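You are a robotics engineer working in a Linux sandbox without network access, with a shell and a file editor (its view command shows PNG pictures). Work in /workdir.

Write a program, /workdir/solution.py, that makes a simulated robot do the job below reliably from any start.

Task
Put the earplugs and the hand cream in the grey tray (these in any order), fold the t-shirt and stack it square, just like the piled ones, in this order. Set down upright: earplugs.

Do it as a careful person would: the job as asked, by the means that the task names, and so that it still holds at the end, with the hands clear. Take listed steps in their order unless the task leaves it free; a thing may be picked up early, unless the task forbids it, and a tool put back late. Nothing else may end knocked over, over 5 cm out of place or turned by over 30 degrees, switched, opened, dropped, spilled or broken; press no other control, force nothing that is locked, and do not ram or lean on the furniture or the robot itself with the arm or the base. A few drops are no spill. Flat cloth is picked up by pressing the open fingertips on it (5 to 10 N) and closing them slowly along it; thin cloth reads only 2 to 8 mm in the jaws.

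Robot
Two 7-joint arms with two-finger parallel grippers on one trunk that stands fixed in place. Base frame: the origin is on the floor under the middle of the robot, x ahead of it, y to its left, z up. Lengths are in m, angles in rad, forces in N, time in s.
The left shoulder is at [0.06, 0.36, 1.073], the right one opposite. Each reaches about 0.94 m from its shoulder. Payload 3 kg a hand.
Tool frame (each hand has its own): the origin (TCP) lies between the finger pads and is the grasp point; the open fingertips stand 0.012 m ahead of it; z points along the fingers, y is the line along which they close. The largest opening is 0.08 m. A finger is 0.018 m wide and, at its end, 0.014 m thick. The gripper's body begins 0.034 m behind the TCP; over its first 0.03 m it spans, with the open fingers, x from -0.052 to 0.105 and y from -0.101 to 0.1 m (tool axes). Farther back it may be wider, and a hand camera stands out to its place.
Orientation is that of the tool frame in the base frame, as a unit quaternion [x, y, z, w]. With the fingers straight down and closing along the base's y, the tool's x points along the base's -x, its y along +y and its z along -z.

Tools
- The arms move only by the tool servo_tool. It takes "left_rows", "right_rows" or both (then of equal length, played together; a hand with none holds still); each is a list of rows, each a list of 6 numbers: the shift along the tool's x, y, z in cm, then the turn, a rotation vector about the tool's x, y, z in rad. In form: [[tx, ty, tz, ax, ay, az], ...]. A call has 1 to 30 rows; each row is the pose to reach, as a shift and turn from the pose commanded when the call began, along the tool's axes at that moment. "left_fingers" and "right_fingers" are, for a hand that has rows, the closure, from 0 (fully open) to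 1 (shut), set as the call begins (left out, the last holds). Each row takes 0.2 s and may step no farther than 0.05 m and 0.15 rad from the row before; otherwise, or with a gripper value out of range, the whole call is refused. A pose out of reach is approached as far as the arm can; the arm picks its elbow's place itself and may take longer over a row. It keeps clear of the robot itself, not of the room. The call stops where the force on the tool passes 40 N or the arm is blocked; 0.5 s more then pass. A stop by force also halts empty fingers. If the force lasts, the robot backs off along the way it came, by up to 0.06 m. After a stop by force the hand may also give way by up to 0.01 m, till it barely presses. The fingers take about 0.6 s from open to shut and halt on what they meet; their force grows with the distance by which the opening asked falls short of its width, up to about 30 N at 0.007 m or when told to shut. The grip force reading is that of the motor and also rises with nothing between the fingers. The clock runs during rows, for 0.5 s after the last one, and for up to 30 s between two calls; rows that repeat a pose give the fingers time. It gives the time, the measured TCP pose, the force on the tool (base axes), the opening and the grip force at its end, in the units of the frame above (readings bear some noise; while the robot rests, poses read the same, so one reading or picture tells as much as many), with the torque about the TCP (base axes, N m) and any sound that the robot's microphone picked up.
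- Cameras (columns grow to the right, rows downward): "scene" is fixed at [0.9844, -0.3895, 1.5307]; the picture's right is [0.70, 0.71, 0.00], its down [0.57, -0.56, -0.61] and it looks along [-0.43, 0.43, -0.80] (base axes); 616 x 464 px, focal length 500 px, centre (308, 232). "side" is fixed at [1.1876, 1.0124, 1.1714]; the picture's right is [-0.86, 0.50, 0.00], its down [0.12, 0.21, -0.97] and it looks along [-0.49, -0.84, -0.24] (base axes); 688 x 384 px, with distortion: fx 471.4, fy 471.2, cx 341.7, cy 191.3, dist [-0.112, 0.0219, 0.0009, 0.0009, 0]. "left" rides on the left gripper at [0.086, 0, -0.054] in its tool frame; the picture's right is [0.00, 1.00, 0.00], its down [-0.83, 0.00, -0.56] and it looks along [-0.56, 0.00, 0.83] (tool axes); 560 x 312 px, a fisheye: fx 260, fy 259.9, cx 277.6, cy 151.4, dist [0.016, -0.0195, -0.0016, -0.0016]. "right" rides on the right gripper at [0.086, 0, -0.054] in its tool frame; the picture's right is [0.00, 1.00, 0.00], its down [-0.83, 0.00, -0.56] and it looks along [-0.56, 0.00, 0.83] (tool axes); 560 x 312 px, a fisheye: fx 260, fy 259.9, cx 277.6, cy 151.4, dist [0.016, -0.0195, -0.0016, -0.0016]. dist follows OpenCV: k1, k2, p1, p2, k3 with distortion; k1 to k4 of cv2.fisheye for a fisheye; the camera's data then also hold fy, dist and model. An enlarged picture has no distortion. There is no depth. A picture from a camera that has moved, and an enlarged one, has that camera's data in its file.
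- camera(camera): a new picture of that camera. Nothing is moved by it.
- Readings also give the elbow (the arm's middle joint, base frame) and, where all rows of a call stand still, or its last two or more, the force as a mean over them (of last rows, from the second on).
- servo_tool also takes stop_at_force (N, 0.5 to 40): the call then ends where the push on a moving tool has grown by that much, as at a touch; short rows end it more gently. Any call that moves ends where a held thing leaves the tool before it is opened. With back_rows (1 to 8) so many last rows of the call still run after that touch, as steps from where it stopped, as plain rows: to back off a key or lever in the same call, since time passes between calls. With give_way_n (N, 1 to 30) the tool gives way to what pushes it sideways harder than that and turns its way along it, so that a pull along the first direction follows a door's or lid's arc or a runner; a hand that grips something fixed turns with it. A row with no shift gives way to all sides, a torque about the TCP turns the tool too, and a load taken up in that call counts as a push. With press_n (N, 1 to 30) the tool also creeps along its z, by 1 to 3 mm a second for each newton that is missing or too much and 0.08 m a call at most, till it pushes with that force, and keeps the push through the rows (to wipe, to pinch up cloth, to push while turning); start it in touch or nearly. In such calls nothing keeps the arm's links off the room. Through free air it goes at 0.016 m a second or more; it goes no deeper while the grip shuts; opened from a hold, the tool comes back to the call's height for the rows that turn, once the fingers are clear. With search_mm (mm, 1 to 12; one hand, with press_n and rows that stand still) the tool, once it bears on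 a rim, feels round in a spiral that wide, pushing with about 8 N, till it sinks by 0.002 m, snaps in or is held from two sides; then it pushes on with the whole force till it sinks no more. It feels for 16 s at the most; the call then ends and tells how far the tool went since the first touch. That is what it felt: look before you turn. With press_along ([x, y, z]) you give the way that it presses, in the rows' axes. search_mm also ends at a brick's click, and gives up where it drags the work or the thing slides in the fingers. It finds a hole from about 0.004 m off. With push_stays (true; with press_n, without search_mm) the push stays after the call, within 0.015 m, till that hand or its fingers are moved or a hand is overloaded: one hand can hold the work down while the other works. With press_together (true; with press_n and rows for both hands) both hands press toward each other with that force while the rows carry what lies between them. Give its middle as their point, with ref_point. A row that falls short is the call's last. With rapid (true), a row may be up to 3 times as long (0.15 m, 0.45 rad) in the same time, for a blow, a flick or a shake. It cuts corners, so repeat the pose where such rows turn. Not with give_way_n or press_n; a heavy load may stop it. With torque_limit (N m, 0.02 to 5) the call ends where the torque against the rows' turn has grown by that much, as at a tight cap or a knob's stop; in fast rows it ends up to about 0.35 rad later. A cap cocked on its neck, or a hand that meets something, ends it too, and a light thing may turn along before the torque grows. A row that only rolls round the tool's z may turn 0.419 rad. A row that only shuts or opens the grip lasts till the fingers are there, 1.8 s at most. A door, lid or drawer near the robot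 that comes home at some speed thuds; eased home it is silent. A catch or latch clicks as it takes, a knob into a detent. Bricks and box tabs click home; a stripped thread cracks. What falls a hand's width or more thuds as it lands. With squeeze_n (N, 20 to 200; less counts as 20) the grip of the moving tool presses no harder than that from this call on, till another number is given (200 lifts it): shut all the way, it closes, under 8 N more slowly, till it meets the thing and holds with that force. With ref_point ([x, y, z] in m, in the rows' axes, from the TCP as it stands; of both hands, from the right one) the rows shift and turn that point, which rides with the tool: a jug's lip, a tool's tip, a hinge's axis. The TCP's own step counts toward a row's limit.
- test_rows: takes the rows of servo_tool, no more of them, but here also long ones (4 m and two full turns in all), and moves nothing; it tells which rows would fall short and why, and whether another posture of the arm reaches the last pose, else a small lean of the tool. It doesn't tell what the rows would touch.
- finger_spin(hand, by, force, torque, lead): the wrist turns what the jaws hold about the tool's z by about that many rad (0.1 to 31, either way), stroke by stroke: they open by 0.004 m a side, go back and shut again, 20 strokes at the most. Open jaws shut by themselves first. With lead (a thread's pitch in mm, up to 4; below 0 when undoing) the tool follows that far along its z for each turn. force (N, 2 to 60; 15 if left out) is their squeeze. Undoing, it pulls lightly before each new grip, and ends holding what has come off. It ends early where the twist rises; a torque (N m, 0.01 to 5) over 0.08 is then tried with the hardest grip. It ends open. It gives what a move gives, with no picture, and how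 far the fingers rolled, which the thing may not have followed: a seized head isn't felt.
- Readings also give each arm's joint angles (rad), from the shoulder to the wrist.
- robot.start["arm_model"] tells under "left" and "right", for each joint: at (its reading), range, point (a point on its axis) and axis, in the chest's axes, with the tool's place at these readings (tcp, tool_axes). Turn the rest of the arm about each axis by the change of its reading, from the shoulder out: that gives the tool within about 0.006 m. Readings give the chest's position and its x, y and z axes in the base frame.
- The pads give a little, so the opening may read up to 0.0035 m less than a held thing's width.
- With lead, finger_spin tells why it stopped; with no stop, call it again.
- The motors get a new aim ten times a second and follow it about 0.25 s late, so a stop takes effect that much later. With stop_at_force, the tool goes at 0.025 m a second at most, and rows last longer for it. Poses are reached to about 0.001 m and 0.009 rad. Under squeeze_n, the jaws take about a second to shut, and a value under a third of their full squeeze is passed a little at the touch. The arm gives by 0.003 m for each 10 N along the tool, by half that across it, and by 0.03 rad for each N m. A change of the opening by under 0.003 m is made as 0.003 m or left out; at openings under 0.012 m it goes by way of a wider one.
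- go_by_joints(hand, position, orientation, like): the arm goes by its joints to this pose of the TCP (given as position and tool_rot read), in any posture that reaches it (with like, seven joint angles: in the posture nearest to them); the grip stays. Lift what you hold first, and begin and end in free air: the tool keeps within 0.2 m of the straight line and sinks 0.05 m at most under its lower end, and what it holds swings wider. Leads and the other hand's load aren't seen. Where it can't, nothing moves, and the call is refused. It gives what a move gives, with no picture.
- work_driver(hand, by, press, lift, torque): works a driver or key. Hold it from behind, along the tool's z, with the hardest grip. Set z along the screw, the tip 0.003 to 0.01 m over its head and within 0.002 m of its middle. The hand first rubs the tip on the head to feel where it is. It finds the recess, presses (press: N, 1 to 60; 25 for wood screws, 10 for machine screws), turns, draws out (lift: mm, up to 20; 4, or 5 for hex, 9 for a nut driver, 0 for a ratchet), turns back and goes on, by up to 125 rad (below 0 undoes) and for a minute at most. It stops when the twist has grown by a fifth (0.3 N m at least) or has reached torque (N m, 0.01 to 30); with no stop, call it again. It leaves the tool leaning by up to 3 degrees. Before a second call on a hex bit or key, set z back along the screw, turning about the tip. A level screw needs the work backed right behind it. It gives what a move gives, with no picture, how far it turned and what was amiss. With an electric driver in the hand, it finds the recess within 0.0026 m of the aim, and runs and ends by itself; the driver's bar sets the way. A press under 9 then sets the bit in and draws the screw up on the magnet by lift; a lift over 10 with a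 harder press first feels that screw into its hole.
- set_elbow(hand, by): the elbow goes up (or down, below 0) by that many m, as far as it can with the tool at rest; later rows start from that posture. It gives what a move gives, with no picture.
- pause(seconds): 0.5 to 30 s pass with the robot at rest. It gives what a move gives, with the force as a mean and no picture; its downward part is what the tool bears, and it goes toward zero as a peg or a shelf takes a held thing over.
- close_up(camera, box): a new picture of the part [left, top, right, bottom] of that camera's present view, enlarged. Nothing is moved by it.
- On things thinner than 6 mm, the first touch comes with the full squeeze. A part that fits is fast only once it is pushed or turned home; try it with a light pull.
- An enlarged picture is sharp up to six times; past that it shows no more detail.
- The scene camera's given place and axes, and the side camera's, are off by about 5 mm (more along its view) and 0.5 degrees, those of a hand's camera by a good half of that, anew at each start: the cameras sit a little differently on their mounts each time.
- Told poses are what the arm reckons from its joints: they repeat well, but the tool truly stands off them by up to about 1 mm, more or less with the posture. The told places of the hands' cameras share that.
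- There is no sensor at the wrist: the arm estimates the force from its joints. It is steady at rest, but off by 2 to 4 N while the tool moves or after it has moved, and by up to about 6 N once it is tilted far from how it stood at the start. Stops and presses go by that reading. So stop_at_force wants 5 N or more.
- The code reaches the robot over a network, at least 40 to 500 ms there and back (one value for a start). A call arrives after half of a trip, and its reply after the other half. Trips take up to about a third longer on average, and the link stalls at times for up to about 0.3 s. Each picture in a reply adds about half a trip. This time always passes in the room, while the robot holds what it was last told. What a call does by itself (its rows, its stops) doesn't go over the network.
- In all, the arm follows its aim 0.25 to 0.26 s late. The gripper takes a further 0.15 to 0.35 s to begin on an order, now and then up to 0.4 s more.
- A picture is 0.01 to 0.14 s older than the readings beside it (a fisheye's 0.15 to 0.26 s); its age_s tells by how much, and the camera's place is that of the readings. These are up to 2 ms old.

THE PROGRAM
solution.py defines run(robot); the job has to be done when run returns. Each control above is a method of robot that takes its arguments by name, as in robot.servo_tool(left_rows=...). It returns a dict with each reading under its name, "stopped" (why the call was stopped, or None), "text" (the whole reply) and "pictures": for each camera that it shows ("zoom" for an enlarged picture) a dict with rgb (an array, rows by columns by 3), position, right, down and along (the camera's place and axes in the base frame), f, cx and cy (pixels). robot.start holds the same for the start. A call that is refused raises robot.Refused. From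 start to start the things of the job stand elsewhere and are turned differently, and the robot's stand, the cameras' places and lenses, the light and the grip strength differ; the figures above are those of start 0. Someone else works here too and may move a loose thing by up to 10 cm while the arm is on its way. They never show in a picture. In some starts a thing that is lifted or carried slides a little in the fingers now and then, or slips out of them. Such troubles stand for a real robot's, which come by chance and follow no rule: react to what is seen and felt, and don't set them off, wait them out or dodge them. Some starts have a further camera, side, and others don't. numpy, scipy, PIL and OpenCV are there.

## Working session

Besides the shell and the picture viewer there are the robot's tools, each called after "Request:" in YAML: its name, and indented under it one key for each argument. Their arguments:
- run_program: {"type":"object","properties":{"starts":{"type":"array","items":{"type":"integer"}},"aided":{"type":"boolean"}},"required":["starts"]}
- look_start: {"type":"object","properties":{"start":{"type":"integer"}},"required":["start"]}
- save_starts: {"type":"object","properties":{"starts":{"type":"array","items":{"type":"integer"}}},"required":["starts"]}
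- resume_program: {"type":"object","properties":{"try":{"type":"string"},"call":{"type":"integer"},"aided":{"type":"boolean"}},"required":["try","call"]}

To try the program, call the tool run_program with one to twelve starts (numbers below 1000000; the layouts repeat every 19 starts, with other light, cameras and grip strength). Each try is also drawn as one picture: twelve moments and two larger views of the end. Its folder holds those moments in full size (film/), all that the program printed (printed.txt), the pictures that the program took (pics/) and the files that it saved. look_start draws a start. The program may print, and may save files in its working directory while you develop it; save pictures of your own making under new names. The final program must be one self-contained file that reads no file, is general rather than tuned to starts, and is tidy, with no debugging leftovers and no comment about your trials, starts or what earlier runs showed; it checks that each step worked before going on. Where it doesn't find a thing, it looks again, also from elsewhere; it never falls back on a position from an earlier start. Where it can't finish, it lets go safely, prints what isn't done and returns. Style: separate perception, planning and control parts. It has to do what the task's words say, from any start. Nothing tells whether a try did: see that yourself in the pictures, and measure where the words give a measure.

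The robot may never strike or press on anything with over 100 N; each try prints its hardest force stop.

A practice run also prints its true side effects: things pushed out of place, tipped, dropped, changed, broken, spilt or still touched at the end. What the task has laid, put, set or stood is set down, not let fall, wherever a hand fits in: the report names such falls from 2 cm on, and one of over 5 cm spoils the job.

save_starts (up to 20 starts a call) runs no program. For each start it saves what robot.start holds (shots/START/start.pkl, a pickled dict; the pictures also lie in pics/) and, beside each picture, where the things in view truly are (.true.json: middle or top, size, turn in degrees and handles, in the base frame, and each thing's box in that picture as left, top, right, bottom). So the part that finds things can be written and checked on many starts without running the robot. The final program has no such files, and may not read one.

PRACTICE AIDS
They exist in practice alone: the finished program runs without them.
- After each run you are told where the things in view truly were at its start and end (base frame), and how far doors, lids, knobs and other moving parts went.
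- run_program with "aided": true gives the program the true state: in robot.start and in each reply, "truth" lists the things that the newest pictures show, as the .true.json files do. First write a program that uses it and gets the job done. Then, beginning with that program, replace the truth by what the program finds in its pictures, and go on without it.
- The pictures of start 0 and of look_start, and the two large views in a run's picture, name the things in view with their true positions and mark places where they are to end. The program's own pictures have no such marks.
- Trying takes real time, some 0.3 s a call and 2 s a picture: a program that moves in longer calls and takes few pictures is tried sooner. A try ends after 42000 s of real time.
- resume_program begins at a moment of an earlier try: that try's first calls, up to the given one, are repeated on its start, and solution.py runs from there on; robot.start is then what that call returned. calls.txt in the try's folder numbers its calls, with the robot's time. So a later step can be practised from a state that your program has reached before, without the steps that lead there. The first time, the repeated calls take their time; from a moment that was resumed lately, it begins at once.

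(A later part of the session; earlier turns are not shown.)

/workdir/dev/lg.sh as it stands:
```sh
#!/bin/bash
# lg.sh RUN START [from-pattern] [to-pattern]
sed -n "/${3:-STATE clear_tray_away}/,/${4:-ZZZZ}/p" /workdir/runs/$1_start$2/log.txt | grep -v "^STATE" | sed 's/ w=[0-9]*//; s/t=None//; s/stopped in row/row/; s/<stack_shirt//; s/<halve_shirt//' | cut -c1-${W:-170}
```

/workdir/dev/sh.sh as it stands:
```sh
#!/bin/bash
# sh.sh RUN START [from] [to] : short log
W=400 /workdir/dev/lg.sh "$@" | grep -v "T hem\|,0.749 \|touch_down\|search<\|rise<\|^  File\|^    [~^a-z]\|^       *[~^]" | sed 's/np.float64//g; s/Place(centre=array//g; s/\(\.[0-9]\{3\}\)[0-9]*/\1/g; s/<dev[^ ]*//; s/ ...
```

Request:
run_program:
  starts: [72,73,74,75,76,77,78,79,80,81,82,83]
  aided: true

```text
start 72: the program ran to its end; ended at 358 s after 173 calls; force stops 0; side effects: none; picture: runs/046_start72/film.png
truly, at the start (base frame, m): earplugs middle [0.6, 0.183, 0.763], turned -35.0 degrees; grey tray top [0.792, 0.315, 0.744], turned -79.0 degrees; hand cream middle [0.726, 0.167, 0.755], turned 162.0 degrees; work t-shirt middle [0.79, -0.191, 0.757], its own corners (two of the hem, then the upper outer ends) [[0.758, -0.338, 0.742], [0.78, -0.332, 0.741], [0.596, -0.131, 0.741], [0.687, -0.224, 0.746]], the middle of its top edge [0.854, 0.062, 0.746], 32% lying open; grey tray middle [0.792, 0.315, 0.752], turned -79.0 degrees
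truly, at the end (base frame, m): earplugs middle [0.832, 0.318, 0.767], turned -37.0 degrees; grey tray top [0.793, 0.312, 0.744], turned -78.0 degrees; hand cream middle [0.771, 0.307, 0.759], turned 158.0 degrees; work t-shirt middle [0.762, -0.612, 0.793], its own corners (two of the hem, then the upper outer ends) [[0.886, -0.634, 0.783], [0.915, -0.693, 0.781], [0.81, -0.565, 0.789], [0.823, -0.66, 0.78]], the middle of its top edge [0.939, -0.588, 0.781], 28% lying open; grey tray middle [0.793, 0.312, 0.752], turned -78.0 degrees; folded work t-shirt middle [0.778, -0.603, 0.769], turned -85.0 degrees; folded work t-shirt middle [0.784, -0.605, 0.749], turned -88.0 degrees
An attempt to move the earplugs failed: it is no longer where it was.

start 73: the program ran to its end; ended at 391 s after 177 calls; force stops 0; side effects: none; picture: runs/046_start73/film.png
truly, at the start (base frame, m): earplugs middle [0.603, 0.159, 0.763], turned -19.0 degrees; grey tray top [0.76, 0.27, 0.744], turned -86.0 degrees; hand cream middle [0.683, 0.085, 0.755], turned 10.0 degrees; work t-shirt middle [0.79, -0.241, 0.757], its own corners (two of the hem, then the upper outer ends) [[0.758, -0.388, 0.742], [0.78, -0.382, 0.741], [0.596, -0.181, 0.741], [0.687, -0.274, 0.746]], the middle of its top edge [0.854, 0.012, 0.746], 32% lying open; grey tray middle [0.76, 0.27, 0.752], turned -86.0 degrees
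truly, at the end (base frame, m): earplugs middle [0.798, 0.266, 0.767], turned -14.0 degrees; grey tray top [0.759, 0.265, 0.744], turned -86.0 degrees; hand cream middle [0.737, 0.26, 0.759], turned 15.0 degrees; work t-shirt middle [0.779, -0.668, 0.793], its own corners (two of the hem, then the upper outer ends) [[0.903, -0.68, 0.781], [0.916, -0.755, 0.781], [0.843, -0.633, 0.798], [0.813, -0.7, 0.782]], the middle of its top edge [0.954, -0.688, 0.781], 28% lying open; grey tray middle [0.759, 0.265, 0.752], turned -86.0 degrees; folded work t-shirt middle [0.812, -0.665, 0.769], turned -99.0 degrees; folded work t-shirt middle [0.816, -0.675, 0.749], turned -102.0 degrees

start 74: the program ran to its end; ended at 144 s after 92 calls; force stops 0; side effects: none; picture: runs/046_start74/film.png
truly, at the start (base frame, m): earplugs middle [0.635, 0.217, 0.763], turned -117.0 degrees; grey tray top [0.752, 0.375, 0.744], turned -68.0 degrees; hand cream middle [0.735, 0.216, 0.755], turned 11.0 degrees; work t-shirt middle [0.79, -0.141, 0.757], its own corners (two of the hem, then the upper outer ends) [[0.758, -0.288, 0.742], [0.78, -0.282, 0.741], [0.596, -0.081, 0.741], [0.687, -0.174, 0.746]], the middle of its top edge [0.854, 0.112, 0.746], 32% lying open; grey tray middle [0.752, 0.375, 0.752], turned -68.0 degrees
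truly, at the end (base frame, m): earplugs middle [0.793, 0.472, 0.767], turned -132.0 degrees; grey tray top [0.752, 0.468, 0.744], turned -90.0 degrees; hand cream middle [0.73, 0.468, 0.759], turned -18.0 degrees; work t-shirt middle [0.602, -0.324, 0.77], its own corners (two of the hem, then the upper outer ends) [[0.654, -0.338, 0.749], [0.544, -0.381, 0.661], [0.532, -0.272, 0.722], [0.724, -0.283, 0.761]], the middle of its top edge [0.692, -0.354, 0.77], 13% lying open; folded work t-shirt middle [0.792, -0.555, 0.769], turned -93.0 degrees; folded work t-shirt middle [0.797, -0.567, 0.749], turned -95.0 degrees
An attempt to spread the shirt failed: a move was stopped: stopped in row 17 (left hand): the held thing left the tool; the commanded pose is now the measured one.
An attempt to spread the shirt failed: nothing was felt under the fingers.
Stopped, since it was not possible to spread the shirt. Not done: fold the t-shirt and stack it; put the tray back; put the pile back.

start 75: the program ran to its end; ended at 428 s after 192 calls; force stops 0; side effects: none; picture: runs/046_start75/film.png
truly, at the start (base frame, m): earplugs middle [0.61, 0.075, 0.763], turned -83.0 degrees; grey tray top [0.771, 0.18, 0.744], turned -99.0 degrees; hand cream middle [0.618, -0.027, 0.755], turned 0.0 degrees; work t-shirt middle [0.79, -0.291, 0.757], its own corners (two of the hem, then the upper outer ends) [[0.758, -0.438, 0.742], [0.78, -0.432, 0.741], [0.596, -0.231, 0.741], [0.687, -0.324, 0.746]], the middle of its top edge [0.854, -0.038, 0.746], 32% lying open; grey tray middle [0.771, 0.18, 0.752], turned -99.0 degrees
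truly, at the end (base frame, m): earplugs middle [0.813, 0.163, 0.767], turned -77.0 degrees; grey tray top [0.771, 0.178, 0.744], turned -98.0 degrees; hand cream middle [0.753, 0.18, 0.759], turned 6.0 degrees; work t-shirt middle [0.755, -0.72, 0.792], its own corners (two of the hem, then the upper outer ends) [[0.879, -0.729, 0.781], [0.898, -0.795, 0.782], [0.812, -0.684, 0.788], [0.816, -0.749, 0.785]], the middle of its top edge [0.934, -0.717, 0.781], 29% lying open; grey tray middle [0.771, 0.178, 0.752], turned -98.0 degrees; folded work t-shirt middle [0.768, -0.713, 0.769], turned -92.0 degrees; folded work t-shirt middle [0.775, -0.724, 0.749], turned -96.0 degrees

start 76: the program ran to its end; ended at 373 s after 177 calls; force stops 0; side effects: none; picture: runs/046_start76/film.png
truly, at the start (base frame, m): earplugs middle [0.654, -0.022, 0.763], turned -98.0 degrees; grey tray top [0.703, 0.239, 0.744], turned -80.0 degrees; hand cream middle [0.748, 0.084, 0.755], turned -23.0 degrees; work t-shirt middle [0.79, -0.241, 0.757], its own corners (two of the hem, then the upper outer ends) [[0.758, -0.388, 0.742], [0.78, -0.382, 0.741], [0.596, -0.181, 0.741], [0.687, -0.274, 0.746]], the middle of its top edge [0.854, 0.012, 0.746], 32% lying open; grey tray middle [0.703, 0.239, 0.752], turned -80.0 degrees
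truly, at the end (base frame, m): earplugs middle [0.745, 0.241, 0.767], turned -45.0 degrees; grey tray top [0.7, 0.235, 0.744], turned -80.0 degrees; hand cream middle [0.68, 0.232, 0.759], turned -28.0 degrees; work t-shirt middle [0.742, -0.659, 0.793], its own corners (two of the hem, then the upper outer ends) [[0.862, -0.664, 0.781], [0.891, -0.734, 0.781], [0.802, -0.61, 0.796], [0.79, -0.685, 0.785]], the middle of its top edge [0.917, -0.644, 0.781], 28% lying open; grey tray middle [0.7, 0.235, 0.752], turned -80.0 degrees; folded work t-shirt middle [0.772, -0.652, 0.769], turned -85.0 degrees; folded work t-shirt middle [0.779, -0.655, 0.749], turned -89.0 degrees

start 77: the program ran to its end; ended at 354 s after 170 calls; force stops 0; side effects: none; picture: runs/046_start77/film.png
truly, at the start (base frame, m): earplugs middle [0.695, 0.133, 0.763], turned 73.0 degrees; grey tray top [0.749, 0.291, 0.744], turned -111.0 degrees; hand cream middle [0.826, 0.143, 0.755], turned -92.0 degrees; work t-shirt middle [0.79, -0.191, 0.757], its own corners (two of the hem, then the upper outer ends) [[0.758, -0.338, 0.742], [0.78, -0.332, 0.741], [0.596, -0.131, 0.741], [0.687, -0.224, 0.746]], the middle of its top edge [0.854, 0.062, 0.746], 32% lying open; grey tray middle [0.749, 0.291, 0.752], turned -111.0 degrees
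truly, at the end (base frame, m): earplugs middle [0.777, 0.268, 0.767], turned 66.0 degrees; grey tray top [0.739, 0.287, 0.744], turned -111.0 degrees; hand cream middle [0.719, 0.291, 0.759], turned -129.0 degrees; work t-shirt middle [0.812, -0.588, 0.796], its own corners (two of the hem, then the upper outer ends) [[0.953, -0.541, 0.781], [0.947, -0.631, 0.793], [0.885, -0.573, 0.799], [0.826, -0.583, 0.786]], the middle of its top edge [0.973, -0.591, 0.781], 25% lying open; grey tray middle [0.739, 0.287, 0.752], turned -111.0 degrees; folded work t-shirt middle [0.841, -0.583, 0.769], turned -93.0 degrees

start 78: the program ran to its end; ended at 366 s after 163 calls; force stops 0; side effects: tee pile was pushed out of place; picture: runs/046_start78/film.png
truly, at the start (base frame, m): earplugs middle [0.732, 0.127, 0.763], turned -65.0 degrees; grey tray top [0.722, 0.231, 0.744], turned -95.0 degrees; hand cream middle [0.617, -0.009, 0.755], turned -104.0 degrees; work t-shirt middle [0.79, -0.241, 0.757], its own corners (two of the hem, then the upper outer ends) [[0.758, -0.388, 0.742], [0.78, -0.382, 0.741], [0.596, -0.181, 0.741], [0.687, -0.274, 0.746]], the middle of its top edge [0.854, 0.012, 0.746], 32% lying open; grey tray middle [0.722, 0.231, 0.752], turned -95.0 degrees; folded work t-shirt middle [0.788, -0.659, 0.769], turned -83.0 degrees
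truly, at the end (base frame, m): earplugs middle [0.765, 0.468, 0.767], turned 11.0 degrees; grey tray top [0.722, 0.468, 0.744], turned -90.0 degrees; hand cream middle [0.703, 0.468, 0.759], turned -104.0 degrees; work t-shirt middle [0.631, -0.42, 0.795], its own corners (two of the hem, then the upper outer ends) [[0.63, -0.528, 0.788], [0.632, -0.538, 0.795], [0.694, -0.467, 0.795], [0.601, -0.484, 0.785]], the middle of its top edge [0.724, -0.581, 0.781], 28% lying open; folded work t-shirt middle [0.648, -0.443, 0.769], turned -153.0 degrees; folded work t-shirt middle [0.634, -0.447, 0.749], turned -155.0 degrees
Stopped, since nothing was felt under the fingers. Not done: fold the t-shirt and stack it; put the tray back; put the pile back.

start 79: the program ran to its end; ended at 322 s after 168 calls; force stops 0; side effects: tee pile was pushed out of place; picture: runs/046_start79/film.png
truly, at the start (base frame, m): earplugs middle [0.603, -0.047, 0.763], turned -114.0 degrees; grey tray top [0.799, 0.187, 0.744], turned -117.0 degrees; hand cream middle [0.71, 0.01, 0.755], turned 18.0 degrees; work t-shirt middle [0.79, -0.291, 0.757], its own corners (two of the hem, then the upper outer ends) [[0.758, -0.438, 0.742], [0.78, -0.432, 0.741], [0.596, -0.231, 0.741], [0.687, -0.324, 0.746]], the middle of its top edge [0.854, -0.038, 0.746], 32% lying open; grey tray middle [0.799, 0.187, 0.752], turned -117.0 degrees
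truly, at the end (base frame, m): earplugs middle [0.806, 0.429, 0.767], turned -79.0 degrees; grey tray top [0.764, 0.431, 0.744], turned -90.0 degrees; hand cream middle [0.747, 0.429, 0.759], turned -12.0 degrees; work t-shirt middle [0.658, -0.428, 0.792], its own corners (two of the hem, then the upper outer ends) [[0.68, -0.528, 0.788], [0.649, -0.607, 0.781], [0.715, -0.462, 0.795], [0.645, -0.507, 0.78]], the middle of its top edge [0.748, -0.587, 0.781], 28% lying open; folded work t-shirt middle [0.668, -0.444, 0.769], turned -150.0 degrees; folded work t-shirt middle [0.655, -0.447, 0.749], turned -153.0 degrees
An attempt to move the earplugs failed: a move was stopped: stopped in row 4 (left hand): the held thing left the tool; the commanded pose is now the measured one.
Stopped, since nothing was felt under the fingers. Not done: fold the t-shirt and stack it; put the tray back; put the pile back.

start 80: the program ran to its end; ended at 371 s after 166 calls; force stops 0; side effects: none; picture: runs/046_start80/film.png
truly, at the start (base frame, m): earplugs middle [0.665, 0.151, 0.763], turned -108.0 degrees; grey tray top [0.677, 0.341, 0.744], turned -81.0 degrees; hand cream middle [0.786, 0.206, 0.755], turned -165.0 degrees; work t-shirt middle [0.79, -0.141, 0.757], its own corners (two of the hem, then the upper outer ends) [[0.758, -0.288, 0.742], [0.78, -0.282, 0.741], [0.596, -0.081, 0.741], [0.687, -0.174, 0.746]], the middle of its top edge [0.854, 0.112, 0.746], 32% lying open; grey tray middle [0.677, 0.341, 0.752], turned -81.0 degrees
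truly, at the end (base frame, m): earplugs middle [0.718, 0.343, 0.767], turned -115.0 degrees; grey tray top [0.675, 0.338, 0.744], turned -82.0 degrees; hand cream middle [0.657, 0.334, 0.759], turned -172.0 degrees; work t-shirt middle [0.803, -0.597, 0.793], its own corners (two of the hem, then the upper outer ends) [[0.936, -0.587, 0.781], [0.945, -0.659, 0.78], [0.863, -0.587, 0.79], [0.845, -0.649, 0.784]], the middle of its top edge [0.978, -0.594, 0.781], 28% lying open; grey tray middle [0.675, 0.338, 0.752], turned -82.0 degrees; folded work t-shirt middle [0.821, -0.588, 0.769], turned -90.0 degrees; folded work t-shirt middle [0.828, -0.595, 0.749], turned -93.0 degrees

start 81: the program ran to its end; ended at 366 s after 172 calls; force stops 0; side effects: none; picture: runs/046_start81/film.png
truly, at the start (base frame, m): earplugs middle [0.615, 0.191, 0.763], turned -97.0 degrees; grey tray top [0.741, 0.364, 0.744], turned -64.0 degrees; hand cream middle [0.7, 0.216, 0.755], turned -97.0 degrees; work t-shirt middle [0.79, -0.141, 0.757], its own corners (two of the hem, then the upper outer ends) [[0.758, -0.288, 0.742], [0.78, -0.282, 0.741], [0.596, -0.081, 0.741], [0.687, -0.174, 0.746]], the middle of its top edge [0.854, 0.112, 0.746], 32% lying open
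truly, at the end (base frame, m): earplugs middle [0.778, 0.377, 0.767], turned -101.0 degrees; grey tray top [0.74, 0.36, 0.744], turned -64.0 degrees; hand cream middle [0.722, 0.351, 0.759], turned -99.0 degrees; work t-shirt middle [0.777, -0.583, 0.793], its own corners (two of the hem, then the upper outer ends) [[0.92, -0.597, 0.781], [0.891, -0.65, 0.781], [0.843, -0.573, 0.791], [0.811, -0.632, 0.78]], the middle of its top edge [0.946, -0.627, 0.781], 28% lying open; grey tray middle [0.74, 0.36, 0.752], turned -64.0 degrees; folded work t-shirt middle [0.798, -0.583, 0.769], turned -105.0 degrees; folded work t-shirt middle [0.8, -0.583, 0.749], turned -108.0 degrees
An attempt to move the hand cream failed: it is no longer where it was.

start 82: the program ran to its end; ended at 418 s after 190 calls; force stops 0; side effects: none; picture: runs/046_start82/film.png
truly, at the start (base frame, m): earplugs middle [0.629, -0.076, 0.763], turned 23.0 degrees; grey tray top [0.709, 0.187, 0.744], turned -104.0 degrees; hand cream middle [0.687, 0.001, 0.755], turned 177.0 degrees; work t-shirt middle [0.79, -0.291, 0.757], its own corners (two of the hem, then the upper outer ends) [[0.758, -0.438, 0.742], [0.78, -0.432, 0.741], [0.596, -0.231, 0.741], [0.687, -0.324, 0.746]], the middle of its top edge [0.854, -0.038, 0.746], 32% lying open; grey tray middle [0.709, 0.187, 0.752], turned -104.0 degrees
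truly, at the end (base frame, m): earplugs middle [0.748, 0.162, 0.767], turned 25.0 degrees; grey tray top [0.708, 0.182, 0.744], turned -104.0 degrees; hand cream middle [0.692, 0.186, 0.759], turned 148.0 degrees; work t-shirt middle [0.771, -0.713, 0.794], its own corners (two of the hem, then the upper outer ends) [[0.88, -0.719, 0.781], [0.885, -0.72, 0.786], [0.867, -0.673, 0.786], [0.789, -0.728, 0.786]], the middle of its top edge [0.939, -0.716, 0.784], 27% lying open; grey tray middle [0.708, 0.182, 0.752], turned -104.0 degrees; folded work t-shirt middle [0.811, -0.717, 0.769], turned -91.0 degrees; folded work t-shirt middle [0.817, -0.726, 0.749], turned -94.0 degrees

start 83: the program ran to its end; ended at 554 s after 245 calls; force stops 0; side effects: none; picture: runs/046_start83/film.png
truly, at the start (base frame, m): earplugs middle [0.607, 0.073, 0.763], turned 159.0 degrees; grey tray top [0.708, 0.238, 0.744], turned -92.0 degrees; hand cream middle [0.619, -0.01, 0.755], turned -116.0 degrees; work t-shirt middle [0.79, -0.241, 0.757], its own corners (two of the hem, then the upper outer ends) [[0.758, -0.388, 0.742], [0.78, -0.382, 0.741], [0.596, -0.181, 0.741], [0.687, -0.274, 0.746]], the middle of its top edge [0.854, 0.012, 0.746], 32% lying open; grey tray middle [0.708, 0.238, 0.752], turned -92.0 degrees
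truly, at the end (base frame, m): earplugs middle [0.75, 0.234, 0.767], turned -162.0 degrees; grey tray top [0.706, 0.234, 0.744], turned -92.0 degrees; hand cream middle [0.686, 0.232, 0.759], turned -132.0 degrees; work t-shirt middle [0.775, -0.68, 0.793], its own corners (two of the hem, then the upper outer ends) [[0.91, -0.654, 0.781], [0.926, -0.701, 0.781], [0.834, -0.622, 0.797], [0.831, -0.694, 0.78]], the middle of its top edge [0.945, -0.628, 0.781], 27% lying open; grey tray middle [0.706, 0.234, 0.752], turned -92.0 degrees; folded work t-shirt middle [0.793, -0.663, 0.769], turned -77.0 degrees; folded work t-shirt middle [0.798, -0.661, 0.749], turned -81.0 degrees
An attempt to move the earplugs failed: a move was stopped: stopped in row 10 (left hand): the held thing left the tool; the commanded pose is now the measured one.
An attempt to move the earplugs failed: a move was stopped: stopped in row 5 (left hand): the held thing left the tool; the commanded pose is now the measured one.
```

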